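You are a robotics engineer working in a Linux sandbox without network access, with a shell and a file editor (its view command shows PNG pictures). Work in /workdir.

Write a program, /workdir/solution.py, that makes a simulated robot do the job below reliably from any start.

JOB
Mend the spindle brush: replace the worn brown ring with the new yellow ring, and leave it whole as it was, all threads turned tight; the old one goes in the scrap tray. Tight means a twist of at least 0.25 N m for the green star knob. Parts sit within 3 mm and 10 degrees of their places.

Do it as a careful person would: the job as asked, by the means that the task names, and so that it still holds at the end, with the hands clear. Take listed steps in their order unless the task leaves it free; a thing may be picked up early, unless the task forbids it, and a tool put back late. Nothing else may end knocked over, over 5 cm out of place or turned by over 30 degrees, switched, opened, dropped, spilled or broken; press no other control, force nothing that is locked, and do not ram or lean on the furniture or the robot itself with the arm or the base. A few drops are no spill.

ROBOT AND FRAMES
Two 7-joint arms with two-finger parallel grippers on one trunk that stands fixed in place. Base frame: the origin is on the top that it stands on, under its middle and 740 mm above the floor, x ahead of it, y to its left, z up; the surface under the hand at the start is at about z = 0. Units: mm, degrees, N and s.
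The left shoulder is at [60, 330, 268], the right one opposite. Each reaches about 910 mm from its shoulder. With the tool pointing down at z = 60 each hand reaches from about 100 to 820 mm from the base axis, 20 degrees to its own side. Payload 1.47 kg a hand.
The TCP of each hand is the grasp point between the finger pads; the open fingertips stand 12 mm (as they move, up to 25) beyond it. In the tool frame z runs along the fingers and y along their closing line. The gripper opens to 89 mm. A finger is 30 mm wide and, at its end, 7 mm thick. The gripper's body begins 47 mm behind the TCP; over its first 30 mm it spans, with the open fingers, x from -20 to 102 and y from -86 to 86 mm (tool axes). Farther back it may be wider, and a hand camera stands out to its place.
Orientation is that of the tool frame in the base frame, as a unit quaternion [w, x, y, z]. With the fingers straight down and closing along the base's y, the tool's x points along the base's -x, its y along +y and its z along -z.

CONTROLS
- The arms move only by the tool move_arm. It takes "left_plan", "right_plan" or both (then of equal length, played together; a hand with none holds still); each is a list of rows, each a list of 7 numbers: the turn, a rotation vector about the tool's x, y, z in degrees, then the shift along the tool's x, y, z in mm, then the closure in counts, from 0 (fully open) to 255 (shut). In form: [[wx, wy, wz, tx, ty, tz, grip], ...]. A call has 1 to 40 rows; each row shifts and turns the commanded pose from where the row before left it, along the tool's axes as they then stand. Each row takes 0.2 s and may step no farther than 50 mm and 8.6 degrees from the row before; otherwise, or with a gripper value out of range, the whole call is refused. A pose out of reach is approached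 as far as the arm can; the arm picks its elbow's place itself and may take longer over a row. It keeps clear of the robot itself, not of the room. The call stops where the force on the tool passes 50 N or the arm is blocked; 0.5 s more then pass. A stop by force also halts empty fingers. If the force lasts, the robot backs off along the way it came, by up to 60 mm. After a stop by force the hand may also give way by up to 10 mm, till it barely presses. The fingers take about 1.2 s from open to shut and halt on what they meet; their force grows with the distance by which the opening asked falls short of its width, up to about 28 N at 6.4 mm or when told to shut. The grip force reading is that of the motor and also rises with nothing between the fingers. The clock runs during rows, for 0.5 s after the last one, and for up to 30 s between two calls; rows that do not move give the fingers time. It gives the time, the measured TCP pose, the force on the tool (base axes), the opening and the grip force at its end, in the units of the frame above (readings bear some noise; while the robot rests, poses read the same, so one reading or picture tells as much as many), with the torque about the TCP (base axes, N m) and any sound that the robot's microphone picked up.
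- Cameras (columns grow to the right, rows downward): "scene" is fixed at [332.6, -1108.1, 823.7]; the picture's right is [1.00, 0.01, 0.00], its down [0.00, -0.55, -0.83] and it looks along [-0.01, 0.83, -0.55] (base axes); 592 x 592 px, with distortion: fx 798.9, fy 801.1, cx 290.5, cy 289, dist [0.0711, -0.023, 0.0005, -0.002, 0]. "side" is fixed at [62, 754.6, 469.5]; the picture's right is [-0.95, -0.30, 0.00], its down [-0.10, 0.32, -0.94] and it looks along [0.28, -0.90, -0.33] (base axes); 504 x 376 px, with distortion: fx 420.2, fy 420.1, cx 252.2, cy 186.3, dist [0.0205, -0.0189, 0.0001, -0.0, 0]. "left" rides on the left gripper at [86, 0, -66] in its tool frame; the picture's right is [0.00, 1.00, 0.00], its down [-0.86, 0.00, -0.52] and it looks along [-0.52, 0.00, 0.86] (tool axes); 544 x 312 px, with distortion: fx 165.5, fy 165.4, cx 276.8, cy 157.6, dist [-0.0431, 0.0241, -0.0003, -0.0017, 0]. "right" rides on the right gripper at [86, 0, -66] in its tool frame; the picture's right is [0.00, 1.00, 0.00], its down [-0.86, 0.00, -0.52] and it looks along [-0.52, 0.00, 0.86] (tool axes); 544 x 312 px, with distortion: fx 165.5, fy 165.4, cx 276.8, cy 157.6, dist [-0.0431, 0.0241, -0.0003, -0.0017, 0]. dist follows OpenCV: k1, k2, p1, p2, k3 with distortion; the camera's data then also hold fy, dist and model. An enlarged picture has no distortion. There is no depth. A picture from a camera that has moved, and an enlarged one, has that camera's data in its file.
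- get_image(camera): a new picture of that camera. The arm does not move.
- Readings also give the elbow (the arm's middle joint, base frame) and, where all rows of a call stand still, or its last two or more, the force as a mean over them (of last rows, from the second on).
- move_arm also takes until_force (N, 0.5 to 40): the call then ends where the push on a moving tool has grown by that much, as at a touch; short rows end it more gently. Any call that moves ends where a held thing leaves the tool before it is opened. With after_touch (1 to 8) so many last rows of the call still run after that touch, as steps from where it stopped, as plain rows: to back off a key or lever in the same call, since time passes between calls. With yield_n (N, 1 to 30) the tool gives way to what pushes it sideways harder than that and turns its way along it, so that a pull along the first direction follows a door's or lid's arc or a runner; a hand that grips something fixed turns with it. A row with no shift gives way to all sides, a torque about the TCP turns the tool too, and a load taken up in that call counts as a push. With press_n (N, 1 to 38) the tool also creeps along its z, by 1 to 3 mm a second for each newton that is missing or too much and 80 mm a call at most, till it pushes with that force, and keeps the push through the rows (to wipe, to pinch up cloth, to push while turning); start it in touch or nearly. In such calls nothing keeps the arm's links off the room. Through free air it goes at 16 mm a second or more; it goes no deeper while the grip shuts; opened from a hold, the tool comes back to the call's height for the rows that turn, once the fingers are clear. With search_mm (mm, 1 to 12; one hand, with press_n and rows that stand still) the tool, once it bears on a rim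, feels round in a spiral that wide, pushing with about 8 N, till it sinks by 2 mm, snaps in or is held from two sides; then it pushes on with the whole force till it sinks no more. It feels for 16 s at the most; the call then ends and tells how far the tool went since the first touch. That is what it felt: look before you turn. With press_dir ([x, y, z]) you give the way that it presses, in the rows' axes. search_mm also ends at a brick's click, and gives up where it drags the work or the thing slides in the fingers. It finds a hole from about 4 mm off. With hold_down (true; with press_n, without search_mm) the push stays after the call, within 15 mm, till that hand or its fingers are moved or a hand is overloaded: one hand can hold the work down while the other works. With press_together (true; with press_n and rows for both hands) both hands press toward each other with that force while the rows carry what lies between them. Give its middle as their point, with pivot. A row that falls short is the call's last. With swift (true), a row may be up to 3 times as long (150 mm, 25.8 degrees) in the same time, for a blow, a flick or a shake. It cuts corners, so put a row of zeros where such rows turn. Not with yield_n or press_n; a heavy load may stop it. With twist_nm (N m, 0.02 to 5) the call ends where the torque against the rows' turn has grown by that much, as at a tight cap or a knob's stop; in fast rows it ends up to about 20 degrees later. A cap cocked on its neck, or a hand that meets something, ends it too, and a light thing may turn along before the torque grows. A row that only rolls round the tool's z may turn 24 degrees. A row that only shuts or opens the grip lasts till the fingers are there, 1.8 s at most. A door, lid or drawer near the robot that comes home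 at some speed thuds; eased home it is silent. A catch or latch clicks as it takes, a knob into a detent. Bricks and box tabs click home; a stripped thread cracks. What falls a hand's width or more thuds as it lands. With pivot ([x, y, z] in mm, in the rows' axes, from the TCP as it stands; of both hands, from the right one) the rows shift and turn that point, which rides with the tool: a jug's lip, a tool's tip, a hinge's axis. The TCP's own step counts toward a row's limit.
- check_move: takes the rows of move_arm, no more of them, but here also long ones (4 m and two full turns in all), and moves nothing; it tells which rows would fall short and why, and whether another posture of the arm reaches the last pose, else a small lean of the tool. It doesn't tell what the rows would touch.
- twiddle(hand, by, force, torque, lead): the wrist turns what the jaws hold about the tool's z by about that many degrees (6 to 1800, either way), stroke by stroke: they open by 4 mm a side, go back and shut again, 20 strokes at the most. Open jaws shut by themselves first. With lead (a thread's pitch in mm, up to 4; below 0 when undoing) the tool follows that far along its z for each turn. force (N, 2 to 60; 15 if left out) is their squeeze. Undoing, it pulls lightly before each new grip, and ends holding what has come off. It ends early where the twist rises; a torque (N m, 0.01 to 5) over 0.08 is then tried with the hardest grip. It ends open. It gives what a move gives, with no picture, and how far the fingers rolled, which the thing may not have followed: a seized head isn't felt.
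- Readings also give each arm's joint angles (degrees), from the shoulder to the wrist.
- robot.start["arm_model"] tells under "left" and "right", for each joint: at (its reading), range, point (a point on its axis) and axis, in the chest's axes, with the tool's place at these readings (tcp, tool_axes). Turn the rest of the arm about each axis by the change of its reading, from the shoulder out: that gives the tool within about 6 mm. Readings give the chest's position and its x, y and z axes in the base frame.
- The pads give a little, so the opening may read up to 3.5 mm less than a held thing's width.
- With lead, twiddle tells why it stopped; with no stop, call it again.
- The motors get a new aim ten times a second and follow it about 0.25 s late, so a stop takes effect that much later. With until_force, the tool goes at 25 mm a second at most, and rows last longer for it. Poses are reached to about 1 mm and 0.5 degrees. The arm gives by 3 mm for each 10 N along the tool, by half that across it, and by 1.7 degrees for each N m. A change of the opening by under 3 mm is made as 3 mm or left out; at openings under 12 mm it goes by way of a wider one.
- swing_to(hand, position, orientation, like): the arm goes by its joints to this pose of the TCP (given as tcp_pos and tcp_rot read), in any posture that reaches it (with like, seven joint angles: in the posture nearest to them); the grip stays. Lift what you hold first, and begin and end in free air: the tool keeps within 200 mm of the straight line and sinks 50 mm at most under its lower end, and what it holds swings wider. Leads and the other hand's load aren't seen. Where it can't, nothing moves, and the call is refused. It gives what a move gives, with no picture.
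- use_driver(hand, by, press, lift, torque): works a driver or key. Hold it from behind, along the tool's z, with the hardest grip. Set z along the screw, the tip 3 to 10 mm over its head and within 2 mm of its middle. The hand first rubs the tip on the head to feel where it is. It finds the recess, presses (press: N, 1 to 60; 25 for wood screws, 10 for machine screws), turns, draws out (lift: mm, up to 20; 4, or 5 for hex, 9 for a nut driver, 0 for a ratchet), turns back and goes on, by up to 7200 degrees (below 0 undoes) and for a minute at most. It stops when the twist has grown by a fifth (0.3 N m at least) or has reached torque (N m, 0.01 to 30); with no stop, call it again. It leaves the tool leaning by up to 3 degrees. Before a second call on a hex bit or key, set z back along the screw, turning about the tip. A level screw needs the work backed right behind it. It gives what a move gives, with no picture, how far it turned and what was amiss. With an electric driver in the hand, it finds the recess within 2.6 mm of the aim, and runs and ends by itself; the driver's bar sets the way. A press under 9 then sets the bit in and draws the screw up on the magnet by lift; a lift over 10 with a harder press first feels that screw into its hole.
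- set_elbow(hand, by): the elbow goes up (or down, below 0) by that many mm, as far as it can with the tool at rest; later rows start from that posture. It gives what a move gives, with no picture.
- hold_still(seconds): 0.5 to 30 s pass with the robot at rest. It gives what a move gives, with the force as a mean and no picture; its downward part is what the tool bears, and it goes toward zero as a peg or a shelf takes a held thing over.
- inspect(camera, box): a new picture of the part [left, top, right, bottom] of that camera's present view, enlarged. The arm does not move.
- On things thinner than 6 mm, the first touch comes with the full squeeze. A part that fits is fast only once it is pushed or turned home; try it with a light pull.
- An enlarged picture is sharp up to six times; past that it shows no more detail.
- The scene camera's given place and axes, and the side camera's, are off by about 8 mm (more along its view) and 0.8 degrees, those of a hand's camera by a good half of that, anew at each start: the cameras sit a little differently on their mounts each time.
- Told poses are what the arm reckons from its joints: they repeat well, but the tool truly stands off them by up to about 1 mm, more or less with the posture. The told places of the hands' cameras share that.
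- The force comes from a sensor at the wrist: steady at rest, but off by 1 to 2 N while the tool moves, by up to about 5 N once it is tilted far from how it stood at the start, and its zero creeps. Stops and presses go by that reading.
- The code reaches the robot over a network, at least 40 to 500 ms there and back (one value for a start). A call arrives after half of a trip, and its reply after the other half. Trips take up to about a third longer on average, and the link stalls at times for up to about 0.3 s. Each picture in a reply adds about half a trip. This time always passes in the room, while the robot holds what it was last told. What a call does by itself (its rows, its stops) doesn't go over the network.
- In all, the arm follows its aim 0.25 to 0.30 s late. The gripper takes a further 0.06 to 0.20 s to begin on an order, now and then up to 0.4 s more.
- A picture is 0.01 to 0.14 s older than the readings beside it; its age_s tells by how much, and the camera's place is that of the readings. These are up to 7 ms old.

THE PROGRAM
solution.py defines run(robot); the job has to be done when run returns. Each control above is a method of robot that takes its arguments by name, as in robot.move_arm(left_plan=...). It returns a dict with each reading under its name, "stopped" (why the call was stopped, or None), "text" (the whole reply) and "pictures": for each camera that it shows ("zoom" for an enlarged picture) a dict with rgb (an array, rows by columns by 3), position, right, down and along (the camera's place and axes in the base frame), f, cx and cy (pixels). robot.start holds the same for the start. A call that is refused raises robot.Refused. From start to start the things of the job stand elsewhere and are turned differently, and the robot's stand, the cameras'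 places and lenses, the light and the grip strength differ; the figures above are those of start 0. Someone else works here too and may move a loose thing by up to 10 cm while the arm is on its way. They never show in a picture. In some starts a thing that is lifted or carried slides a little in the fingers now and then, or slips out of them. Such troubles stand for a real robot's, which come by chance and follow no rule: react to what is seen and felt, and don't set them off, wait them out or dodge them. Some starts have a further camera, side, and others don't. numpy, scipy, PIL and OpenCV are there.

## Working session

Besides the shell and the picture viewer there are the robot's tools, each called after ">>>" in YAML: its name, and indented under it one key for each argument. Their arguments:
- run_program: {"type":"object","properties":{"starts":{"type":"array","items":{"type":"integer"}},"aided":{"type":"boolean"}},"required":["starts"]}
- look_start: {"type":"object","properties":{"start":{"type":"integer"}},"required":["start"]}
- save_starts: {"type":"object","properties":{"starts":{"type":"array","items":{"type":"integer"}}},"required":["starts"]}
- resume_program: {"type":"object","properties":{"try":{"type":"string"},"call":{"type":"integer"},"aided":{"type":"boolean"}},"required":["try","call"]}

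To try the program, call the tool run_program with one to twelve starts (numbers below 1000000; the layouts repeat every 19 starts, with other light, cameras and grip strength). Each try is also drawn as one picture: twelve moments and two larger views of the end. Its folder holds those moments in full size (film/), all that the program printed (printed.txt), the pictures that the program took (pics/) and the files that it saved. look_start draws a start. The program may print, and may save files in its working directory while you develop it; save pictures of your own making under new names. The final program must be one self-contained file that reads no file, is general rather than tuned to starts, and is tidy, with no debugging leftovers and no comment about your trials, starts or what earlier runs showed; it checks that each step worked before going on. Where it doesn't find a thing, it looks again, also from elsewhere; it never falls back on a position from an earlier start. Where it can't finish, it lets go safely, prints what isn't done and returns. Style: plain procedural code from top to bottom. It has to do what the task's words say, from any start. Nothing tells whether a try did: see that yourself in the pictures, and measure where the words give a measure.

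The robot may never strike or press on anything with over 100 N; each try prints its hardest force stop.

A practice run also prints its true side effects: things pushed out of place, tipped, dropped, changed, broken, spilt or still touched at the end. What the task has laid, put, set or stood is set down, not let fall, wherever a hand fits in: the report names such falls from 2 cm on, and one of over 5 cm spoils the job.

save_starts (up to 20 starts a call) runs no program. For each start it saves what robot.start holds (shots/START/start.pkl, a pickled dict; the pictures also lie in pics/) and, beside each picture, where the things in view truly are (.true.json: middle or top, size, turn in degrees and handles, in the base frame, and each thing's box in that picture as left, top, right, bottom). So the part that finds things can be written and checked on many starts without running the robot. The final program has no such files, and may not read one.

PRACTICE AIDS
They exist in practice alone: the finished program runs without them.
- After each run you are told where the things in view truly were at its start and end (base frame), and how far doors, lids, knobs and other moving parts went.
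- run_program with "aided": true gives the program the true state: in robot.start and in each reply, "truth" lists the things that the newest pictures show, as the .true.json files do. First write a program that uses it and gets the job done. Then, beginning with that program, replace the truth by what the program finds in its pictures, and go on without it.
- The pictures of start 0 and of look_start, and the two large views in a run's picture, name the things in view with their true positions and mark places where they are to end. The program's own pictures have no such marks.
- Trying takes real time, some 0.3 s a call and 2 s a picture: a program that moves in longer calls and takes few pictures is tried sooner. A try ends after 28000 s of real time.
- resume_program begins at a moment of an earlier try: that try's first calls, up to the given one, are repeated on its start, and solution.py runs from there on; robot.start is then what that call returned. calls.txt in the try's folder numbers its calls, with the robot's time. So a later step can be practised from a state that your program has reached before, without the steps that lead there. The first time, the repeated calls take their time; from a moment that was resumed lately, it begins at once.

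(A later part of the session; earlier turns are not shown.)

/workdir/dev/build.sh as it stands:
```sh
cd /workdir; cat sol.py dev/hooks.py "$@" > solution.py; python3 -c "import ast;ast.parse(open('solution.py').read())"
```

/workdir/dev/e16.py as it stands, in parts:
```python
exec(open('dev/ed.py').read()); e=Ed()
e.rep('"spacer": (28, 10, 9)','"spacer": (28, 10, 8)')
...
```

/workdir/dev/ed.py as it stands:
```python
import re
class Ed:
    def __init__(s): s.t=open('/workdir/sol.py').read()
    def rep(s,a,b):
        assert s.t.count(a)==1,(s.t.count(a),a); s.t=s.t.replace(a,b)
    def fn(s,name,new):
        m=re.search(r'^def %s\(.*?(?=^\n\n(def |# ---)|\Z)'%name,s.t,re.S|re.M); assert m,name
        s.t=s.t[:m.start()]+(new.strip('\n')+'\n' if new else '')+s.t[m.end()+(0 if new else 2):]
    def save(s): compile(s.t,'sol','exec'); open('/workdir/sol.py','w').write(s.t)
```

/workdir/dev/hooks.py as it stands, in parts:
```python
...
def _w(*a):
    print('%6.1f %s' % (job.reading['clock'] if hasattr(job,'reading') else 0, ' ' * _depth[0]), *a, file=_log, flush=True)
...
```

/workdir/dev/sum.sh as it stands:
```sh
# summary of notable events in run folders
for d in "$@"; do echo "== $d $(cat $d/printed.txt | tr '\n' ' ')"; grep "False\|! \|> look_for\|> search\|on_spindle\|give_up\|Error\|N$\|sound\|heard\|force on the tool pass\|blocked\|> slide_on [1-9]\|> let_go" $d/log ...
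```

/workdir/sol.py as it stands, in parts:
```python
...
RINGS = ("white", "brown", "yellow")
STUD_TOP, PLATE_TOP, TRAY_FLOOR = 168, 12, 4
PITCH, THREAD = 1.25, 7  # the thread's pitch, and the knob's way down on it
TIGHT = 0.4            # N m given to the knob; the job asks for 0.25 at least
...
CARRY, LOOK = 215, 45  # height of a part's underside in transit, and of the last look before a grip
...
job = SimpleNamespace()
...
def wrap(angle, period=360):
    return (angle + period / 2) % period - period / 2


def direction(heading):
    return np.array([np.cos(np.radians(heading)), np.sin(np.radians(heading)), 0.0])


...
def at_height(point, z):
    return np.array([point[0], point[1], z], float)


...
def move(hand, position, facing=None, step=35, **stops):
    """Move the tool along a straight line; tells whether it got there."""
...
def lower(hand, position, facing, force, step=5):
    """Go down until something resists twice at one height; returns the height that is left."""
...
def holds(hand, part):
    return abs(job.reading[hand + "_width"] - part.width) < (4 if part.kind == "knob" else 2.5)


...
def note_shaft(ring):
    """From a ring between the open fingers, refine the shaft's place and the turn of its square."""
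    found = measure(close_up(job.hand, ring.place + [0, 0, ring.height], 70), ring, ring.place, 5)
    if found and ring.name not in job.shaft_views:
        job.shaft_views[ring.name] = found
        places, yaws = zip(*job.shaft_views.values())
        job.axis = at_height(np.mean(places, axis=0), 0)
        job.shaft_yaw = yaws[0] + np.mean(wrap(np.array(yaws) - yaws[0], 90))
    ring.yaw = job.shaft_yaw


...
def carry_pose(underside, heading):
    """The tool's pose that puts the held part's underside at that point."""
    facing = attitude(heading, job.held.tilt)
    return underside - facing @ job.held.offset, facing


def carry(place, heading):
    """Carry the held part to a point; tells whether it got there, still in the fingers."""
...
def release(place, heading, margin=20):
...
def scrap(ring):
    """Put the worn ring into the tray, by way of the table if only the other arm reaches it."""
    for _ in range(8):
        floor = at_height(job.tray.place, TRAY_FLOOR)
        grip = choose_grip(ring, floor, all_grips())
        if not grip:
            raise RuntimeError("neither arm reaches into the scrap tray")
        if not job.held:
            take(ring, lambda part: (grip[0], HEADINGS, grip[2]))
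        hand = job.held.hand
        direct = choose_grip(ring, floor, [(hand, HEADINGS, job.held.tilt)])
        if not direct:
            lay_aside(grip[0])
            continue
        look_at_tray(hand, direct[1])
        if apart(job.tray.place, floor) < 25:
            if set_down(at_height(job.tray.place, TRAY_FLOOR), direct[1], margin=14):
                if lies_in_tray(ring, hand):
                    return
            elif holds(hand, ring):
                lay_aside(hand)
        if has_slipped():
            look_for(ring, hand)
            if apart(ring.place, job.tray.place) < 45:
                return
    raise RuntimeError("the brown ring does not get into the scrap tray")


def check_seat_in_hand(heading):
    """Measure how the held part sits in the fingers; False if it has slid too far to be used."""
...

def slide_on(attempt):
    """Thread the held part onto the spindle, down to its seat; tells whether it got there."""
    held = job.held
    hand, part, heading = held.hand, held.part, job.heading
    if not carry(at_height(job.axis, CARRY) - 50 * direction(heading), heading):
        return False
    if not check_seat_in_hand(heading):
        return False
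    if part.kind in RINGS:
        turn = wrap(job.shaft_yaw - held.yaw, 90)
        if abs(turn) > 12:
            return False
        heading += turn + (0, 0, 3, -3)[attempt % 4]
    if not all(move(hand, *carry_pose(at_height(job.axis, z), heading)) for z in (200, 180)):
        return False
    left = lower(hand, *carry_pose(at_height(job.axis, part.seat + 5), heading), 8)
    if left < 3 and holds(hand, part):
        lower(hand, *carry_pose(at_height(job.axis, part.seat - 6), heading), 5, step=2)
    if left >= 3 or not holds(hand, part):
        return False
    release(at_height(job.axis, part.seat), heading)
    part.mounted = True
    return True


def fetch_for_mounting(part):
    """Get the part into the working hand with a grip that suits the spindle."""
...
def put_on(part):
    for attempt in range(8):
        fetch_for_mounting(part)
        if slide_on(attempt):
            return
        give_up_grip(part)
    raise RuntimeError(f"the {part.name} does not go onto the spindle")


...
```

View /tmp/v.png

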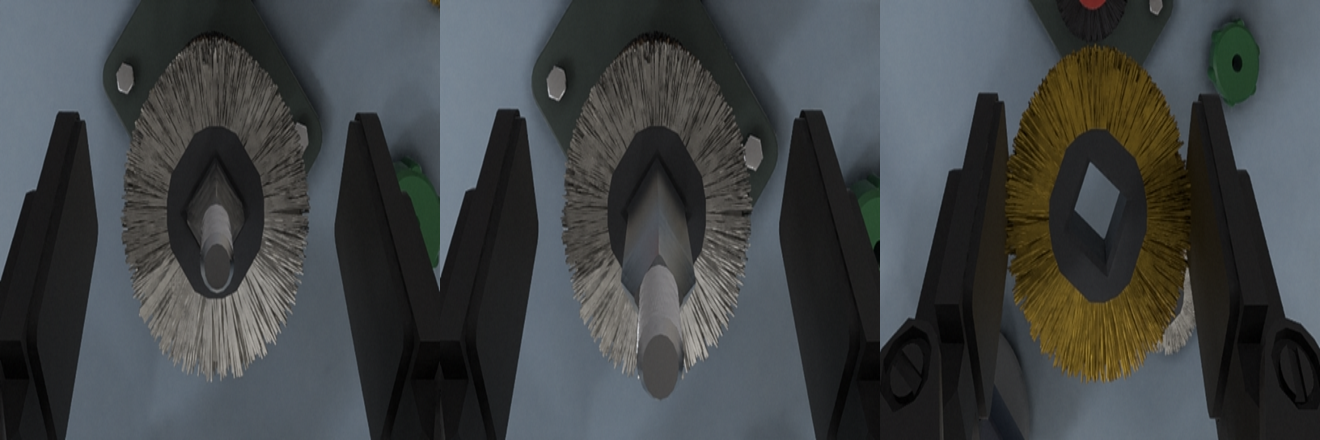

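```bash
cd /workdir && cp sol.py dev/sol_run047.py && cat > /tmp/e4.py <<'EOF'
exec(open('dev/ed.py').read()); e=Ed()
e.rep('''STUD_TOP, PLATE_TOP, TRAY_FLOOR = 168, 12, 4
''','''STUD_TOP, SHOULDER, PLATE_TOP, TRAY_FLOOR = 168, 148, 12, 4
''')
e.rep('''    if found and ring.name not in job.shaft_views:
        job.shaft_views[ring.name] = found
''','''    # The shaft hides part of a ring that sits low, so later views count only if they agree.
    if found and (not job.shaft_views or abs(wrap(found[1] - job.shaft_yaw, 90)) < 5):
        job.shaft_views.setdefault(ring.name, found)
''')
e.fn('slide_on','''def slide_on():
    """Thread the held part onto the spindle, down to its seat; tells whether it got there."""
    held = job.held
    hand, part, is_ring = held.hand, held.part, held.part.kind in RINGS
    if not carry(at_height(job.axis, CARRY) - 50 * direction(job.heading), job.heading):
        return False
    if not check_seat_in_hand(job.heading):
        return False
    turn = wrap(job.shaft_yaw - held.yaw, 90) if is_ring else 0
    if abs(turn) > 12:
        return False
    # A ring that catches on the shoulder of the square shaft is lifted and turned a little.
    for extra in (0, 6, -6, 12, -12):
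        heading = job.heading + turn + extra
        if not all(move(hand, *carry_pose(at_height(job.axis, z), heading)) for z in (200, 180)):
            return False
        left = lower(hand, *carry_pose(at_height(job.axis, part.seat + 5), heading), 8)
        if left < 3 and holds(hand, part):
            lower(hand, *carry_pose(at_height(job.axis, part.seat - 6), heading), 5, step=2)
        if left < 3 and holds(hand, part):
            release(at_height(job.axis, part.seat), heading)
            part.mounted = True
            job.shaft_yaw += extra
            return True
        if not (is_ring and holds(hand, part) and abs(part.seat + 5 + left - SHOULDER) < 6):
            return False
    # A hub looks much the same every 30 degrees, so the shaft's turn may have been misread.
    job.shaft_yaw += 30
    return False
''')
e.rep('''    for attempt in range(8):
        fetch_for_mounting(part)
        if slide_on(attempt):
''','''    for _ in range(8):
        fetch_for_mounting(part)
        if slide_on():
''')
e.save()
EOF
python3 /tmp/e4.py && awk 'length>100' sol.py; cat > /tmp/t_yaw.py <<'EOF'

# test aid: spoil the shaft's turn
_scrap1 = scrap
def scrap(ring):
    _scrap1(ring)
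    off = {80: 16, 230: 31, -120: -43, 252: -9, 30: -23, 180: 7}
    job.shaft_yaw += off[min(off, key=lambda y: abs(y - job.axis[1]))]
    _w('#### shaft_yaw', job.shaft_yaw)
EOF
sh dev/build.sh /tmp/t_yaw.py; sed -i 's/> slide_on \[1-9\]/slide_on = False/' dev/sum.sh
```

```text
(no output)
```

>>> run_program:
  starts: [12,9,0,13,10,15]
  aided: true

```text
start 12: the program ran to its end; ended at 697 s after 358 calls; force stops 0; side effects: none; picture: runs/048_start12/film.png
truly, at the start (base frame, mm): black ring middle [223.0, 80.0, 32.0], turned -90.0 degrees; black ring middle [223.0, 80.0, 58.0], turned -90.0 degrees; yellow ring middle [378.0, 14.0, 8.0], turned 179.0 degrees; white ring middle [223.0, 80.0, 110.0], turned -90.0 degrees; white ring middle [223.0, 80.0, 136.0], turned -90.0 degrees; silver flange middle [223.0, 80.0, 149.0], turned -90.0 degrees; green star knob middle [223.0, 80.0, 164.0], turned -90.0 degrees; worn brown ring middle [223.0, 80.0, 84.0], turned -90.0 degrees; brush scrap top [250.0, 365.0, 4.0], turned -87.0 degrees; leaflet middle [575.0, 97.0, 133.0], turned -104.0 degrees; scrap tray middle [250.0, 365.0, 15.0], turned -87.0 degrees
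truly, at the end (base frame, mm): black ring middle [223.0, 80.0, 32.0], turned -90.0 degrees; black ring middle [223.0, 80.0, 58.0], turned -90.0 degrees; yellow ring middle [223.0, 80.0, 84.0], turned -176.0 degrees; red spacer middle [223.0, 80.0, 97.0], turned -90.0 degrees; white ring middle [223.0, 80.0, 110.0], turned -86.0 degrees; white ring middle [223.0, 80.0, 136.0], turned -86.0 degrees; silver flange middle [223.0, 79.0, 149.0], turned -90.0 degrees; green star knob middle [223.0, 80.0, 164.0], turned 133.0 degrees; worn brown ring middle [251.0, 367.0, 12.0], turned -45.0 degrees; brush scrap top [251.0, 365.0, 4.0], turned -87.0 degrees
The brush is mended and the worn ring is in the scrap tray.

start 9: the program ran to its end; ended at 1009 s after 571 calls; force stops 0; side effects: none; picture: runs/048_start9/film.png
truly, at the start (base frame, mm): black ring middle [173.0, 230.0, 32.0], turned -90.0 degrees; black ring middle [173.0, 230.0, 58.0], turned -90.0 degrees; yellow ring middle [68.0, 80.0, 8.0], turned 96.0 degrees; white ring middle [173.0, 230.0, 110.0], turned -90.0 degrees; red spacer middle [173.0, 230.0, 123.0], turned -90.0 degrees; white ring middle [173.0, 230.0, 136.0], turned -90.0 degrees; silver flange middle [173.0, 230.0, 149.0], turned -90.0 degrees; green star knob middle [173.0, 230.0, 164.0], turned -90.0 degrees; worn brown ring middle [173.0, 230.0, 84.0], turned -90.0 degrees; brush scrap top [200.0, 515.0, 4.0], turned -87.0 degrees; leaflet middle [535.0, 117.0, 133.0], turned -89.0 degrees; scrap tray middle [200.0, 515.0, 15.0], turned -87.0 degrees
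truly, at the end (base frame, mm): black ring middle [173.0, 230.0, 32.0], turned -90.0 degrees; black ring middle [173.0, 230.0, 58.0], turned -90.0 degrees; red spacer middle [173.0, 230.0, 71.0], turned -90.0 degrees; yellow ring middle [173.0, 230.0, 84.0], turned 1.0 degrees; red spacer middle [173.0, 230.0, 97.0], turned -105.0 degrees; white ring middle [173.0, 230.0, 110.0], turned -89.0 degrees; red spacer middle [173.0, 230.0, 123.0], turned -120.0 degrees; white ring middle [173.0, 230.0, 136.0], turned -90.0 degrees; silver flange middle [173.0, 230.0, 149.0], turned -105.0 degrees; green star knob middle [173.0, 230.0, 164.0], turned 48.0 degrees; worn brown ring middle [204.0, 514.0, 12.0], turned 45.0 degrees; brush scrap top [200.0, 515.0, 4.0], turned -87.0 degrees
The brush is mended and the worn ring is in the scrap tray.

start 0: the program ran to its end; ended at 908 s after 420 calls; force stops 0; side effects: none; picture: runs/048_start0/film.png
truly, at the start (base frame, mm): black ring middle [223.0, -120.0, 32.0], turned -90.0 degrees; black ring middle [223.0, -120.0, 58.0], turned -90.0 degrees; yellow ring middle [201.0, -216.0, 8.0], turned -39.0 degrees; red spacer middle [223.0, -120.0, 97.0], turned -90.0 degrees; white ring middle [223.0, -120.0, 110.0], turned -90.0 degrees; red spacer middle [223.0, -120.0, 123.0], turned -90.0 degrees; white ring middle [223.0, -120.0, 136.0], turned -90.0 degrees; silver flange middle [223.0, -120.0, 149.0], turned -90.0 degrees; green star knob middle [223.0, -120.0, 164.0], turned -90.0 degrees; worn brown ring middle [223.0, -120.0, 84.0], turned -90.0 degrees; brush scrap top [250.0, 165.0, 4.0], turned -87.0 degrees; leaflet middle [574.0, -201.0, 133.0], turned -94.0 degrees; scrap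 tray middle [250.0, 165.0, 15.0], turned -87.0 degrees
truly, at the end (base frame, mm): black ring middle [223.0, -120.0, 32.0], turned -90.0 degrees; black ring middle [223.0, -120.0, 58.0], turned -90.0 degrees; yellow ring middle [223.0, -120.0, 84.0], turned -90.0 degrees; red spacer middle [222.0, -120.0, 97.0], turned -75.0 degrees; white ring middle [223.0, -120.0, 110.0], turned -91.0 degrees; red spacer middle [223.0, -120.0, 123.0], turned -90.0 degrees; white ring middle [223.0, -120.0, 136.0], turned -91.0 degrees; silver flange middle [223.0, -120.0, 149.0], turned -90.0 degrees; green star knob middle [223.0, -120.0, 164.0], turned 126.0 degrees; worn brown ring middle [248.0, 166.0, 12.0], turned -90.0 degrees; brush scrap top [250.0, 165.0, 4.0], turned -87.0 degrees
The brush is mended and the worn ring is in the scrap tray.

start 13: the program ran to its end; ended at 972 s after 467 calls; force stops 0; side effects: none; picture: runs/048_start13/film.png
truly, at the start (base frame, mm): black ring middle [285.0, 252.0, 32.0], turned -135.0 degrees; black ring middle [285.0, 252.0, 58.0], turned -135.0 degrees; yellow ring middle [79.0, 93.0, 8.0], turned 31.0 degrees; white ring middle [285.0, 252.0, 110.0], turned -135.0 degrees; white ring middle [285.0, 252.0, 136.0], turned -135.0 degrees; silver flange middle [285.0, 252.0, 149.0], turned -135.0 degrees; green star knob middle [285.0, 252.0, 164.0], turned -135.0 degrees; worn brown ring middle [285.0, 252.0, 84.0], turned -135.0 degrees; brush scrap top [506.0, 435.0, 4.0], turned -132.0 degrees; leaflet middle [395.0, 37.0, 133.0], turned -138.0 degrees
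truly, at the end (base frame, mm): black ring middle [285.0, 252.0, 32.0], turned -135.0 degrees; black ring middle [285.0, 252.0, 58.0], turned -135.0 degrees; red spacer middle [285.0, 252.0, 71.0], turned -135.0 degrees; yellow ring middle [285.0, 252.0, 84.0], turned 132.0 degrees; red spacer middle [285.0, 252.0, 97.0], turned -45.0 degrees; white ring middle [285.0, 252.0, 110.0], turned -138.0 degrees; red spacer middle [285.0, 253.0, 123.0], turned -135.0 degrees; white ring middle [285.0, 252.0, 136.0], turned -138.0 degrees; silver flange middle [285.0, 253.0, 149.0], turned -135.0 degrees; green star knob middle [285.0, 252.0, 164.0], turned -5.0 degrees; worn brown ring middle [508.0, 431.0, 12.0], turned -90.0 degrees; brush scrap top [506.0, 435.0, 4.0], turned -132.0 degrees
The brush is mended and the worn ring is in the scrap tray.

start 10: the program ran to its end; ended at 925 s after 483 calls; force stops 0; side effects: none; picture: runs/048_start10/film.png
truly, at the start (base frame, mm): black ring middle [223.0, 30.0, 32.0], turned -90.0 degrees; black ring middle [223.0, 30.0, 58.0], turned -90.0 degrees; yellow ring middle [152.0, -139.0, 8.0], turned 95.0 degrees; white ring middle [223.0, 30.0, 110.0], turned -90.0 degrees; white ring middle [223.0, 30.0, 136.0], turned -90.0 degrees; silver flange middle [223.0, 30.0, 149.0], turned -90.0 degrees; green star knob middle [223.0, 30.0, 164.0], turned -90.0 degrees; worn brown ring middle [223.0, 30.0, 84.0], turned -90.0 degrees; brush scrap top [250.0, 315.0, 4.0], turned -87.0 degrees; leaflet middle [585.0, 125.0, 133.0], turned -86.0 degrees; scrap tray middle [250.0, 315.0, 15.0], turned -87.0 degrees
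truly, at the end (base frame, mm): black ring middle [223.0, 30.0, 32.0], turned -90.0 degrees; black ring middle [223.0, 30.0, 58.0], turned -90.0 degrees; red spacer middle [223.0, 30.0, 71.0], turned -90.0 degrees; yellow ring middle [223.0, 30.0, 84.0], turned 1.0 degrees; red spacer middle [223.0, 29.0, 97.0], turned -99.0 degrees; white ring middle [223.0, 30.0, 110.0], turned -89.0 degrees; red spacer middle [223.0, 29.0, 123.0], turned -90.0 degrees; white ring middle [223.0, 30.0, 136.0], turned -89.0 degrees; silver flange middle [224.0, 30.0, 149.0], turned -90.0 degrees; green star knob middle [223.0, 30.0, 164.0], turned -13.0 degrees; worn brown ring middle [252.0, 312.0, 12.0], turned -31.0 degrees; brush scrap top [250.0, 315.0, 4.0], turned -87.0 degrees
The brush is mended and the worn ring is in the scrap tray.

start 15: the program ran to its end; ended at 795 s after 362 calls; force stops 0; side effects: none; picture: runs/048_start15/film.png
truly, at the start (base frame, mm): black ring middle [173.0, 180.0, 32.0], turned -90.0 degrees; red spacer middle [173.0, 180.0, 45.0], turned -90.0 degrees; black ring middle [173.0, 180.0, 58.0], turned -90.0 degrees; red spacer middle [173.0, 180.0, 71.0], turned -90.0 degrees; yellow ring middle [207.0, 65.0, 8.0], turned -177.0 degrees; red spacer middle [173.0, 180.0, 97.0], turned -90.0 degrees; white ring middle [173.0, 180.0, 110.0], turned -90.0 degrees; red spacer middle [173.0, 180.0, 123.0], turned -90.0 degrees; white ring middle [173.0, 180.0, 136.0], turned -90.0 degrees; silver flange middle [173.0, 180.0, 149.0], turned -90.0 degrees; green star knob middle [173.0, 180.0, 164.0], turned -90.0 degrees; worn brown ring middle [173.0, 180.0, 84.0], turned -90.0 degrees; brush scrap top [200.0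, 465.0, 4.0], turned -87.0 degrees; leaflet middle [557.0, 237.0, 133.0], turned -89.0 degrees; scrap tray middle [200.0, 465.0, 15.0], turned -87.0 degrees
truly, at the end (base frame, mm): black ring middle [173.0, 180.0, 32.0], turned -90.0 degrees; red spacer middle [173.0, 180.0, 45.0], turned -90.0 degrees; black ring middle [173.0, 180.0, 58.0], turned -90.0 degrees; red spacer middle [173.0, 180.0, 71.0], turned -90.0 degrees; yellow ring middle [173.0, 180.0, 84.0], turned -179.0 degrees; red spacer middle [174.0, 180.0, 97.0], turned -90.0 degrees; white ring middle [173.0, 180.0, 110.0], turned -88.0 degrees; red spacer middle [174.0, 180.0, 123.0], turned -75.0 degrees; white ring middle [173.0, 180.0, 136.0], turned -89.0 degrees; silver flange middle [173.0, 180.0, 149.0], turned -90.0 degrees; green star knob middle [173.0, 180.0, 164.0], turned 123.0 degrees; worn brown ring middle [198.0, 467.0, 12.0], turned -30.0 degrees; brush scrap top [200.0, 465.0, 4.0], turned -87.0 degrees
The brush is mended and the worn ring is in the scrap tray.
```

```bash
cd /workdir && awk 'length>100' sol.py | wc -l && wc -l sol.py && cp sol.py solution.py && python -m pyflakes solution.py; ls runs | tail -20
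```

```text
0
1502 sol.py
045_start102
046_start102
047_start107
047_start109
047_start110
047_start111
047_start112
047_start113
047_start114
047_start115
047_start116
047_start121
047_start123
047_start127
048_start0
048_start10
048_start12
048_start13
048_start15
048_start9
python3.13: No module named pyflakes
```

```bash
cd /workdir && sed -n 1,520p sol.py
```

```text
"""Mend the spindle brush: put the yellow ring in the place of the worn brown one.

Lengths are in mm, angles in degrees and forces in N, all in the base frame. A hand's attitude is
a heading (the side on which its camera stands) and a tilt of the fingers toward that heading.
"""
from contextlib import suppress
from itertools import product
from types import SimpleNamespace

import cv2
import numpy as np
from scipy.optimize import least_squares
from scipy.spatial import ConvexHull
from scipy.spatial.transform import Rotation

SIDE = {"left": 1, "right": -1}
OTHER = {"left": "right", "right": "left"}

# What comes off the spindle, from the top down: name, kind and height of the underside.
STACK = [("knob", "knob", 154), ("flange", "flange", 144), ("upper white ring", "white", 128),
         ("upper spacer", "spacer", 118), ("lower white ring", "white", 102),
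         ("lower spacer", "spacer", 92), ("brown ring", "brown", 76)]
# For each kind: diameter, height and the radius at which its coloured face begins.
SIZES = {"knob": (40, 20, 5), "flange": (40, 10, 10), "spacer": (28, 10, 8), "white": (55, 16, 15),
         "brown": (55, 16, 15), "yellow": (55, 16, 15), "tray": (130, 30, 0)}
RINGS = ("white", "brown", "yellow")
STUD_TOP, SHOULDER, PLATE_TOP, TRAY_FLOOR = 168, 148, 12, 4
PITCH, THREAD = 1.25, 7  # the thread's pitch, and the knob's way down on it
TIGHT = 0.4            # N m given to the knob; the job asks for 0.25 at least
LEAN = 35              # at this tilt the stud passes between the palm and the camera
CARRY, LOOK = 215, 45  # height of a part's underside in transit, and of the last look before a grip
HEADINGS, TILTS = np.arange(-180, 180, 15), (LEAN, -30, 50, 15, -15, 62, 0)

# Colours as log ratios to the table's: red over green, blue over green, and brightness.
COLOURS = [("table", 0, 0, 0), ("pale", 0.11, -0.11, 0.2), ("grey", 0.1, -0.07, -0.9),
           ("plate", 0, -0.14, -0.7), ("knob", -0.48, -0.51, -0.7), ("knob", -0.2, -0.32, -0.3),
           ("spacer", 1.1, 0, -0.5), ("spacer", 0.55, -0.02, -0.3), ("brown", 0.3, -0.38, -0.6),
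           ("yellow", 0.29, -0.85, -0.3), ("tray", 0.76, -0.6, -0.5)]

# Edges seen from above: radius of the corners, their angles in one quadrant, depth below the top.
ROUND = range(0, 90, 15)
HUB = [(14.5, (20, 45, 70), 0), (10.4, (45,), 0), (8.9, (45,), 1)]
EDGES = {"knob": [(19, ROUND, 2), (4.3, ROUND, 0)],
         "flange": [(20.1, ROUND, 0), (9.85, ROUND, 0), (8.75, ROUND, 1)],
         "spacer": [(14.05, ROUND, 0), (9.85, ROUND, 0), (8.75, ROUND, 1)],
         "white": HUB, "brown": HUB, "yellow": HUB}

# The map of the table top: a grid of points at z = 0.
CELL = 8
GRID = np.stack(np.meshgrid(np.arange(-320, 880, CELL), np.arange(-800, 880, CELL), [0.0],
                            indexing="ij"), -1)[:, :, 0]

job = SimpleNamespace()


# ---------------------------------------------------------------- geometry

def wrap(angle, period=360):
    return (angle + period / 2) % period - period / 2


def direction(heading):
    return np.array([np.cos(np.radians(heading)), np.sin(np.radians(heading)), 0.0])


def attitude(heading, tilt):
    """The tool's axes, as columns."""
    cos, sin = np.cos(np.radians(tilt)), np.sin(np.radians(tilt))
    x = cos * direction(heading) + [0, 0, sin]
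    z = sin * direction(heading) - [0, 0, cos]
    return np.column_stack([x, np.cross(z, x), z])


def at_height(point, z):
    return np.array([point[0], point[1], z], float)


def apart(a, b):
    """Distance as seen from above."""
    return np.linalg.norm(np.asarray(a)[..., :2] - np.asarray(b)[..., :2], axis=-1)


def column_near(place):
    """The foot of the nearer one of the two arms' columns."""
    return np.array([60, np.copysign(330, place[1]), 0])


def outward(place):
    """The level direction that leads away from the nearer column."""
    return (at_height(place, 0) - column_near(place)) / apart(place, column_near(place))


def fingertip(opening):
    """How far the fingertips stand beyond the TCP; the fingers swing on 55 mm links."""
    return np.sqrt(55 ** 2 - (opening / 2 - 9) ** 2) - 30


def grip_pose(part, underside, heading, tilt):
    """The tool's pose that holds the part there, the fingers ending level with its underside."""
    cos, sin = np.cos(np.radians(tilt)), np.sin(np.radians(tilt))
    tip = fingertip(part.width)
    up = 15 * abs(sin) + tip * cos + (3 if part.kind == "knob" else 0.5)
    back = (tip - 4 - 16 * cos) * sin
    # Next to an arm's column there is more room if the pads take the part with their edges.
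    aside = outward(underside) * np.clip(120 - apart(underside, column_near(underside)), 0, 7)
    return underside + [0, 0, up] + aside - back * direction(heading), attitude(heading, tilt)


# ---------------------------------------------------------------- the arms' model

def forward(hand, angles):
    """For rows of joint angles: the TCP, the tool's axes, and a point and axis of each joint."""
    model = job.robot.start["arm_model"][hand]
    turn = np.tile(np.eye(3), (len(angles), 1, 1))
    shift = np.tile(job.robot.start["chest position"], (len(angles), 1))
    points, axes = [], []
    for joint in range(7):
        axis = np.array(model["axis"][joint]) / np.linalg.norm(model["axis"][joint])
        points.append(turn @ model["point"][joint] + shift)
        axes.append(turn @ axis)
        change = np.radians(angles[:, joint] - model["at"][joint])
        turn = turn @ Rotation.from_rotvec(change[:, None] * axis).as_matrix()
        shift = points[-1] - turn @ model["point"][joint]
    return (turn @ model["tcp"] + shift, turn @ np.transpose(model["tool_axes"]),
            np.stack(points, 1), np.stack(axes, 1))


def inverse(hand, poses):
    """Elbow-up joint angles for the poses, and the degrees they have to spare (< 0: no reach)."""
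    goals, facings = np.array([p[0] for p in poses], float), np.array([p[1] for p in poses])
    wrist = goals - 247 * facings[:, :, 2] - [60, 330 * SIDE[hand], 0]
    bearing = np.degrees(np.arctan2(wrist[:, 1], wrist[:, 0]))
    heading = np.degrees(np.arctan2(facings[:, 1, 0], facings[:, 0, 0]))
    angles = np.tile([0.0, 5, 0, 105, 0, 70, 0], (len(poses), 1))
    angles[:, 0], angles[:, 6] = -SIDE[hand] * bearing, SIDE[hand] * (heading - bearing)
    used = [0, 1, 3, 4, 5, 6]
    for _ in range(20):
        tcp, facing, points, axes = forward(hand, angles)
        twist = Rotation.from_matrix(facings @ facing.transpose(0, 2, 1)).as_rotvec()
        error = np.hstack([goals - tcp, 200 * twist])
        slope = np.concatenate([np.cross(axes, tcp[:, None] - points), 200 * axes], 2)[:, used]
        step = np.linalg.solve(slope @ slope.transpose(0, 2, 1) + 100 * np.eye(6),
                               slope @ error[:, :, None])[:, :, 0]
        angles[:, used] += np.degrees(step / np.maximum(1, abs(step).max(1, keepdims=True) / 0.35))
    angles = wrap(angles)
    low, high = np.transpose(job.robot.start["arm_model"][hand]["range"])
    spare = np.min([np.minimum(angles - low, high - angles).min(1),
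                    angles[:, 3] - 40, angles[:, 5] - 12], axis=0)
    return angles, np.where(np.linalg.norm(error, axis=1) < 2, spare, -100)


def arm_balls(hand, angles, opening):
    """Balls that cover the arm: the centres for each row of angles, and the radii.

    The first 7 cover shoulder and upper arm, the next 7 elbow and forearm, the rest the hand.
    """
    tcp, facing, points, axes = forward(hand, angles)
    shoulder, elbow, wrist = points[:, 1], points[:, 3], points[:, 5]
    upper, fore = (points[:, 2] - shoulder) / 293, SIDE[hand] * axes[:, 4]
    inward, across = -SIDE[hand] * axes[:, 1], SIDE[hand] * axes[:, 3]
    links = [(shoulder + up * upper + out * inward, radius) for up, out, radius in (
        (20, 5, 56), (5, 85, 43), (50, 88, 40), (105, 52, 60), (160, 0, 48), (210, 0, 46),
        (255, 20, 48))]
    links += [(elbow + out * across, 52) for out in (0, 65)]
    links += [(wrist + back * fore + out * across, 48)
              for back, out in ((290, 60), (235, 20), (180, 0), (120, 0), (60, 0))]
    links += [(wrist + out * axes[:, 5], 44) for out in (-22, 22)]
    y, tip = opening / 2, fingertip(opening)
    tool = [(0, 0, -150, 42), (0, 0, -195, 46), (0, 0, -250, 44), (-35, 0, -102, 35),
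            (86, 0, -66, 22), (90, 0, -88, 20), (55, 0, -100, 12)]
    for s in (-1, 1):
        tool += [(9, s * (y + 4), tip - 8, 10), (-9, s * (y + 4), tip - 8, 10),
                 (0, s * (y + 4), tip - 34, 16), (0, s * (y + 28), tip - 74, 21),
                 (0, s * 24, -72, 30), (0, s * 18, -110, 40)]
    links += [(tcp + facing @ ball[:3], ball[3]) for ball in tool]
    return np.stack([link[0] for link in links], 1), np.array([link[1] for link in links], float)


def trunk_balls():
    """Balls that cover the two arms' columns and the mast between them."""
    balls = [(60, y, z, 60 if z > 60 else 72) for y in (-330, 330) for z in range(15, 240, 35)]
    balls += [(-10, y, 40, 34) for y in (-330, 330)]
    balls += [(0, 0, z, 42) for z in (0, 30)] + [(x, 0, 92, 22) for x in range(-90, 50, 26)]
    balls += [(-min(130, 0.29 * (z - 105)), 0, z, 16) for z in range(130, 800, 25)]
    return np.array(balls, float)[:, :3], np.array(balls, float)[:, 3]


def lumps(ignore):
    """What stands on the table, as upright rings: centre, mid radius, half thickness and top."""
    found = [((60, y), 0, 68, 15) for y in (-330, 330)]
    if job.axis is not None and "spindle" not in ignore:
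        found.append((job.axis, 0, 28, 176))
    if job.axis is not None and "plate" not in ignore:
        found.append((job.axis, 0, 62, PLATE_TOP))
    for thing in job.things:
        if thing.place is not None and not thing.mounted and thing.name not in ignore:
            shape = (76, 16) if thing.kind == "tray" else (0, thing.width / 2)
            found.append((thing.place, *shape, thing.place[2] + thing.height))
    return found


def room_at(points):
    """Distance from the leaflet and the table's edges, seen from above (< 0: beyond them)."""
    index = np.round((points[..., :2] - GRID[0, 0, :2]) / CELL).astype(int)
    index = np.clip(index, 0, np.array(job.room.shape) - 1)
    return job.room[index[..., 0], index[..., 1]]


def wall_gap(points):
    """Distance from the table's far and side edges, at each of which a wall may stand."""
    return -(points[..., :2] @ job.walls[:, :2].T + job.walls[:, 2]).max(-1, initial=-1000)


def clearance(hand, angles, opening, other_angles, ignore=(), load=0):
    """For each row of joint angles, the least gap between the arm (with its load) and all else."""
    centres, radii = arm_balls(hand, angles, opening)
    if load:
        tcp, facing = forward(hand, angles)[:2]
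        centres = np.concatenate([centres, (tcp + 14 * facing[:, :, 2])[:, None]], 1)
        radii = np.append(radii, load)
    own = np.linalg.norm(centres[:, 14:, None] - centres[:, None, :7], axis=3)
    gaps = [(own - radii[14:, None] - radii[:7]).min((1, 2))]
    centres, radii = centres[:, 7:], radii[7:]
    other, other_radii = arm_balls(OTHER[hand], np.array([other_angles], float), 89)
    for fixed, fixed_radii in (trunk_balls(), (other[0], other_radii)):
        between = np.linalg.norm(centres[:, :, None] - fixed, axis=3)
        gaps.append((between - radii[:, None] - fixed_radii).min((1, 2)))
    # The robot keeps about 9 mm clear of itself unasked, so a little less is still worth a try.
    gaps = [np.maximum(gap - 9, 2.2 + 0.2 * gap) for gap in gaps]
    z = centres[:, :, 2]
    for centre, middle, half, top in lumps(ignore):
        beside = abs(apart(centres, centre) - middle) - half
        gap = (np.hypot(np.maximum(beside, 0), np.maximum(z - top, 0)) - radii).min(1)
        # The fingers are thinner than their balls, and feel their way past low things.
        gaps.append(np.maximum(gap, 3.4 + 0.2 * gap) if top < 40 else gap)
    # The leaflet, and whatever is off the table, is taken as 275 mm high and leaning away.
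    nearer = centres * (1 - 0.34 * z / apart(centres, (0, 0)))[:, :, None]
    room = np.maximum(room_at(centres), room_at(nearer))
    gaps.append((np.maximum(0.95 * room, z - 275) - radii).min(1))
    gaps.append((wall_gap(centres[:, 7:]) - radii[7:]).min(1))
    return np.min(gaps, axis=0)


def ease(hand, poses, opening, ignore=()):
    """How much the poses have to spare, in joint range and in room, with the other arm at rest."""
    angles, spare = inverse(hand, poses)
    resting = job.rest_angles[OTHER[hand]]
    return np.minimum(2 * spare, clearance(hand, angles, opening, resting, ignore))


def grip_ease(hand, part, underside, headings, tilt):
    """For each heading, the ease of the whole way down to a part lying there."""
    heights = (underside[2], LOOK, 120, CARRY)
    poses = [grip_pose(part, at_height(underside, z), h, tilt) for h in headings for z in heights]
    ignore = [part.name, "plate"] if underside[2] >= PLATE_TOP else [part.name]
    return ease(hand, poses, part.width + 20, ignore).reshape(len(headings), -1).min(1)


# ---------------------------------------------------------------- moving

def command(name, **arguments):
    reply = getattr(job.robot, name)(**arguments)
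    if "left_tcp_pos" in reply:
        job.reading = reply
    return reply


def pose(hand):
    w, x, y, z = job.reading[hand + "_tcp_rot"]
    return np.array(job.reading[hand + "_tcp_pos"]), Rotation.from_quat([x, y, z, w]).as_matrix()


def heading_of(hand):
    facing = job.aim[hand][1]
    return np.degrees(np.arctan2(facing[1, 0], facing[0, 0]))


def play(hand, poses, **stops):
    """Lead the tool through the poses, a row for each; tells whether it got to the last one."""
    position, facing = job.aim[hand]
    shares = np.linspace(0, 1, 201)[:, None]
    plan, positions, facings = [], [], []
    for next_position, next_facing in poses:
        # Rows count in tenths, so each one makes up for the rounding of those before it.
        turn = Rotation.from_matrix(facing.T @ next_facing).as_rotvec(degrees=True).round(1)
        shift = (facing.T @ (next_position - position)).round(1)
        plan.append([*turn.tolist(), *shift.tolist(), job.closure[hand]])
        positions += list(position + shares * (facing @ shift))
        facings += list(facing @ Rotation.from_rotvec(shares * turn, degrees=True).as_matrix())
        position, facing = positions[-1], facings[-1]
    stopped = command("move_arm", **{hand + "_plan": plan}, **stops)["stopped"]
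    # A stop leaves the arm's aim on the line of the rows, as far along as the tool got.
    reached = pose(hand)
    misses = np.hypot(np.linalg.norm(positions - reached[0], axis=1),
                      70 * Rotation.from_matrix(reached[1].T @ facings).magnitude())
    index = np.argmin(misses) if stopped else -1
    job.aim[hand] = (positions[index], facings[index]) if misses[index] < 6 else reached
    if has_slipped() and job.closure[job.held.hand] == closure_for(0):
        # Fingers that have lost their part must not clamp the spindle in its place.
        set_opening(job.held.hand, job.held.part.width + 20)
        return False
    return not stopped and misses[index] < 6


def move(hand, position, facing=None, step=35, **stops):
    """Move the tool along a straight line; tells whether it got there."""
    start, axes = job.aim[hand]
    turn = np.zeros(3) if facing is None else Rotation.from_matrix(axes.T @ facing).as_rotvec()
    count = max(np.linalg.norm(position - start) / step, np.degrees(np.linalg.norm(turn)) / 8)
    shares = np.linspace(0, 1, int(np.clip(np.ceil(count), 1, 40)) + 1)[1:]
    return play(hand, [(start + share * (position - start),
                        axes @ Rotation.from_rotvec(share * turn).as_matrix())
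                       for share in shares], **stops)


def roll(hand, angle, step=23, lead=0, **stops):
    """Roll the tool about its own z; with the fingers down, > 0 is clockwise from above.

    With lead, the tool advances that far for each full turn, as on a thread.
    """
    start, axes = job.aim[hand]
    turns = np.linspace(0, angle, int(abs(angle) / step) + 2)[1:]
    return play(hand, [(start + lead * turn / 360 * axes[:, 2],
                        axes @ Rotation.from_euler("z", turn, degrees=True).as_matrix())
                       for turn in turns], **stops)


def lower(hand, position, facing, force, step=5):
    """Go down until something resists twice at one height; returns the height that is left."""
    for _ in range(5):
        before = pose(hand)[0][2]
        arrived = move(hand, position, facing, step, until_force=force)
        if arrived or before - pose(hand)[0][2] < 2 or has_slipped():
            break
    return pose(hand)[0][2] - position[2]


def rise(hand, z=CARRY + 28):
    """Go straight up, if the tool is lower than that."""
    for attempt in range(4):
        position = job.aim[hand][0]
        if position[2] > z - 10 or move(hand, at_height(position, z), step=15):
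            return
        position = job.aim[hand][0]
        if job.held and apart(position, job.axis) < 30 and position[2] < 200:
            # What sticks on the spindle is let go of rather than forced.
            set_opening(hand, job.held.part.width + 20)
        elif attempt:
            # The arm may be up against its own column.
            move(hand, position + 12 * outward(position), until_force=5)
    if pose(hand)[0][2] < z - 25:
        raise RuntimeError(f"the {hand} hand cannot rise")


def closure_for(opening):
    return int(np.clip((89 - opening) / 0.35, 0, 255)) if opening else 255


def set_opening(hand, opening):
    job.closure[hand] = closure_for(opening)
    play(hand, [job.aim[hand]])


def holds(hand, part):
    return abs(job.reading[hand + "_width"] - part.width) < (4 if part.kind == "knob" else 2.5)


def has_slipped():
    return job.held is not None and not holds(job.held.hand, job.held.part)


def routes(hand, goal):
    """Ways to the goal pose as lists of joint angles, the clear and short ones first."""
    now, end = np.array(job.reading[hand + "_joint angles"]), inverse(hand, [goal])[0][0]
    ways = [[now, end]]
    for z in (320, 400, 480):
        lifted = [(at_height(p, max(z, p[2])), facing) for p, facing in (pose(hand), goal)]
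        angles, spare = inverse(hand, lifted)
        ways.append([now, *angles[spare > 0], end])
    if job.rest_angles:
        ways += [[*way[:2], job.rest_angles[hand], *way[-2:]] for way in ways[1:]]
    other = job.reading[OTHER[hand] + "_joint angles"]
    opening, load = job.reading[hand + "_width"], 30 * (job.held is not None)
    gaps = []
    for way in ways:
        path = np.vstack([np.linspace(a, b, 25) for a, b in zip(way, way[1:])])
        gap = clearance(hand, path, opening, other, load=load)
        gaps.append(min(0, gap.min() - min(15, gap[0] - 3, gap[-1] - 3)))
    return [ways[i] for i in np.argsort(-np.array(gaps), kind="stable") if gaps[i] > -15]


def swing(hand, start, end, splits=3):
    """Go from one set of joint angles to another, in halves where it is too far for one swing."""
    if abs(end - start).max() < 0.3:
        return True
    # Where the arm has twice met something, it does not try again.
    if sum(abs(end - angles).max() < 3 for angles in job.bumps[hand]) > 1:
        return False
    if abs(end - start)[:6].max() < 70:
        tcp, facing = forward(hand, end[None])[:2]
        x, y, z, w = Rotation.from_matrix(facing[0]).as_quat().tolist()
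        with suppress(job.robot.Refused):
            reply = command("swing_to", hand=hand, position=tcp[0].tolist(),
                            orientation=[w, x, y, z], like=end.tolist())
            job.aim[hand] = pose(hand) if reply["stopped"] else (tcp[0], facing[0])
            if reply["stopped"] and not has_slipped():
                job.bumps[hand].append(end)
            return not reply["stopped"]
    middle = (start + end) / 2
    return (splits > 0 and swing(hand, start, middle, splits - 1)
            and swing(hand, middle, end, splits - 1))


def travel(hand, goal):
    """Take the hand over all obstacles to the goal pose; tells whether it got there."""
    rise(hand)
    job.resting[hand] = False
    for choice in (0, 1, 3):
        if has_slipped():
            return False
        for way in routes(hand, goal)[choice:choice + 1]:
            if all(swing(hand, start, end) for start, end in zip(way, way[1:])):
                return True
    return False


def rest(hand):
    if job.rest_poses and not job.resting[hand]:
        job.resting[hand] = travel(hand, job.rest_poses[hand])


def reach(hand, goal):
    """Travel to the goal pose, once the other arm has made way; tells whether it got there."""
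    rest(OTHER[hand])
    return travel(hand, goal)


# ---------------------------------------------------------------- pictures

def camera_axes(data):
    return np.column_stack([data["right"], data["down"], data["along"]])


def new_picture(hand, data):
    return SimpleNamespace(hand=hand, rgb=data["rgb"], position=np.array(data["position"]),
                           axes=camera_axes(data), lens=data, reading=job.reading)


def true_camera(picture, error=None):
    """The camera's place and axes, corrected for how it really sits on its mount."""
    error = job.mount_error[picture.hand] if error is None else error
    return (picture.position + picture.axes @ error[:3],
            picture.axes @ Rotation.from_rotvec(np.radians(error[3:6])).as_matrix())


def project(picture, points, error=None):
    position, axes = true_camera(picture, error)
    seen = (points - position) @ axes
    x, y = np.moveaxis(seen[..., :2] / np.maximum(seen[..., 2:], 1), -1, 0)
    lens = picture.lens
    if "dist" in lens:
        k1, k2, p1, p2 = lens["dist"][:4]
        r = x * x + y * y
        gain = 1 + k1 * r + k2 * r * r
        x, y = (x * gain + 2 * p1 * x * y + p2 * (r + 2 * x * x),
                y * gain + 2 * p2 * x * y + p1 * (r + 2 * y * y))
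    return np.stack([lens["cx"] + lens["f"] * x, lens["cy"] + lens.get("fy", lens["f"]) * y], -1)


def wide_picture(hand):
    return new_picture(hand, command("get_image", camera=hand)["pictures"][hand])


def close_up(hand, point, size):
    """An enlarged picture of a patch of that size around the point."""
    (position, facing), (offset, axes) = pose(hand), job.mount[hand]
    view = new_picture(hand, job.robot.start["pictures"][hand])
    view.position, view.axes = position + facing @ offset, facing @ axes
    middle = project(view, point)
    half = size / 2 * view.lens["f"] / ((point - view.position) @ view.axes[:, 2])
    box = np.clip([*(middle - half), *(middle + half)], 0, view.rgb.shape[1::-1] * 2)
    reply = command("inspect", camera=hand, box=[int(v) for v in box])
    return new_picture(hand, reply["pictures"]["zoom"])


def sample(image, picture, points, how=cv2.INTER_LINEAR, outside=0):
    pixels = project(picture, points).astype(np.float32)
    return cv2.remap(image, pixels, None, how, borderValue=(outside,) * 3)


def colours(picture, blur):
    """Each pixel's colour in the terms of COLOURS."""
    rgb = cv2.GaussianBlur(picture.rgb.astype(np.float32), (0, 0), blur)
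    ratio = np.log((rgb + 4) / (job.table_colour[picture.hand] + 4))
    red, green, blue = np.moveaxis(ratio, -1, 0)
    return np.stack([red - green, blue - green, ratio.mean(-1)], -1).astype(np.float32)


def colour_map(picture, colour, points):
    """1 where a grid of points shows that colour, else 0."""
    image = colours(picture, 0.5 if "dist" in picture.lens else 1.5)
    misfit = [(((image - known[1:]) * (1, 1, 0.12)) ** 2).sum(-1) for known in COLOURS]
    match = np.array([known[0] == colour for known in COLOURS], np.float32)[np.argmin(misfit, 0)]
    return sample(match, picture, points)


def ring_mean(image, inner, outer):
    """Each cell's mean over a ring around it, with radii in cells."""
    steps = np.arange(-int(outer), int(outer) + 1)
    radius = np.hypot(*np.meshgrid(steps, steps))
    kernel = ((radius >= inner) & (radius <= outer)).astype(np.float32)
    return cv2.filter2D(image, -1, kernel / kernel.sum(), borderType=cv2.BORDER_CONSTANT)


def likeness(picture, thing, around, span):
    """A grid of places for the thing's underside, and how well the colours fit at each."""
    cell = max(1, span / 200)
    steps = np.arange(-span - thing.width, span + thing.width, cell)
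    places = np.stack(np.meshgrid(steps, steps, [0.0]), -1)[:, :, 0] + around
    face = places + [0, 0, thing.height * (1 if thing.kind in RINGS else 0.6)]
```

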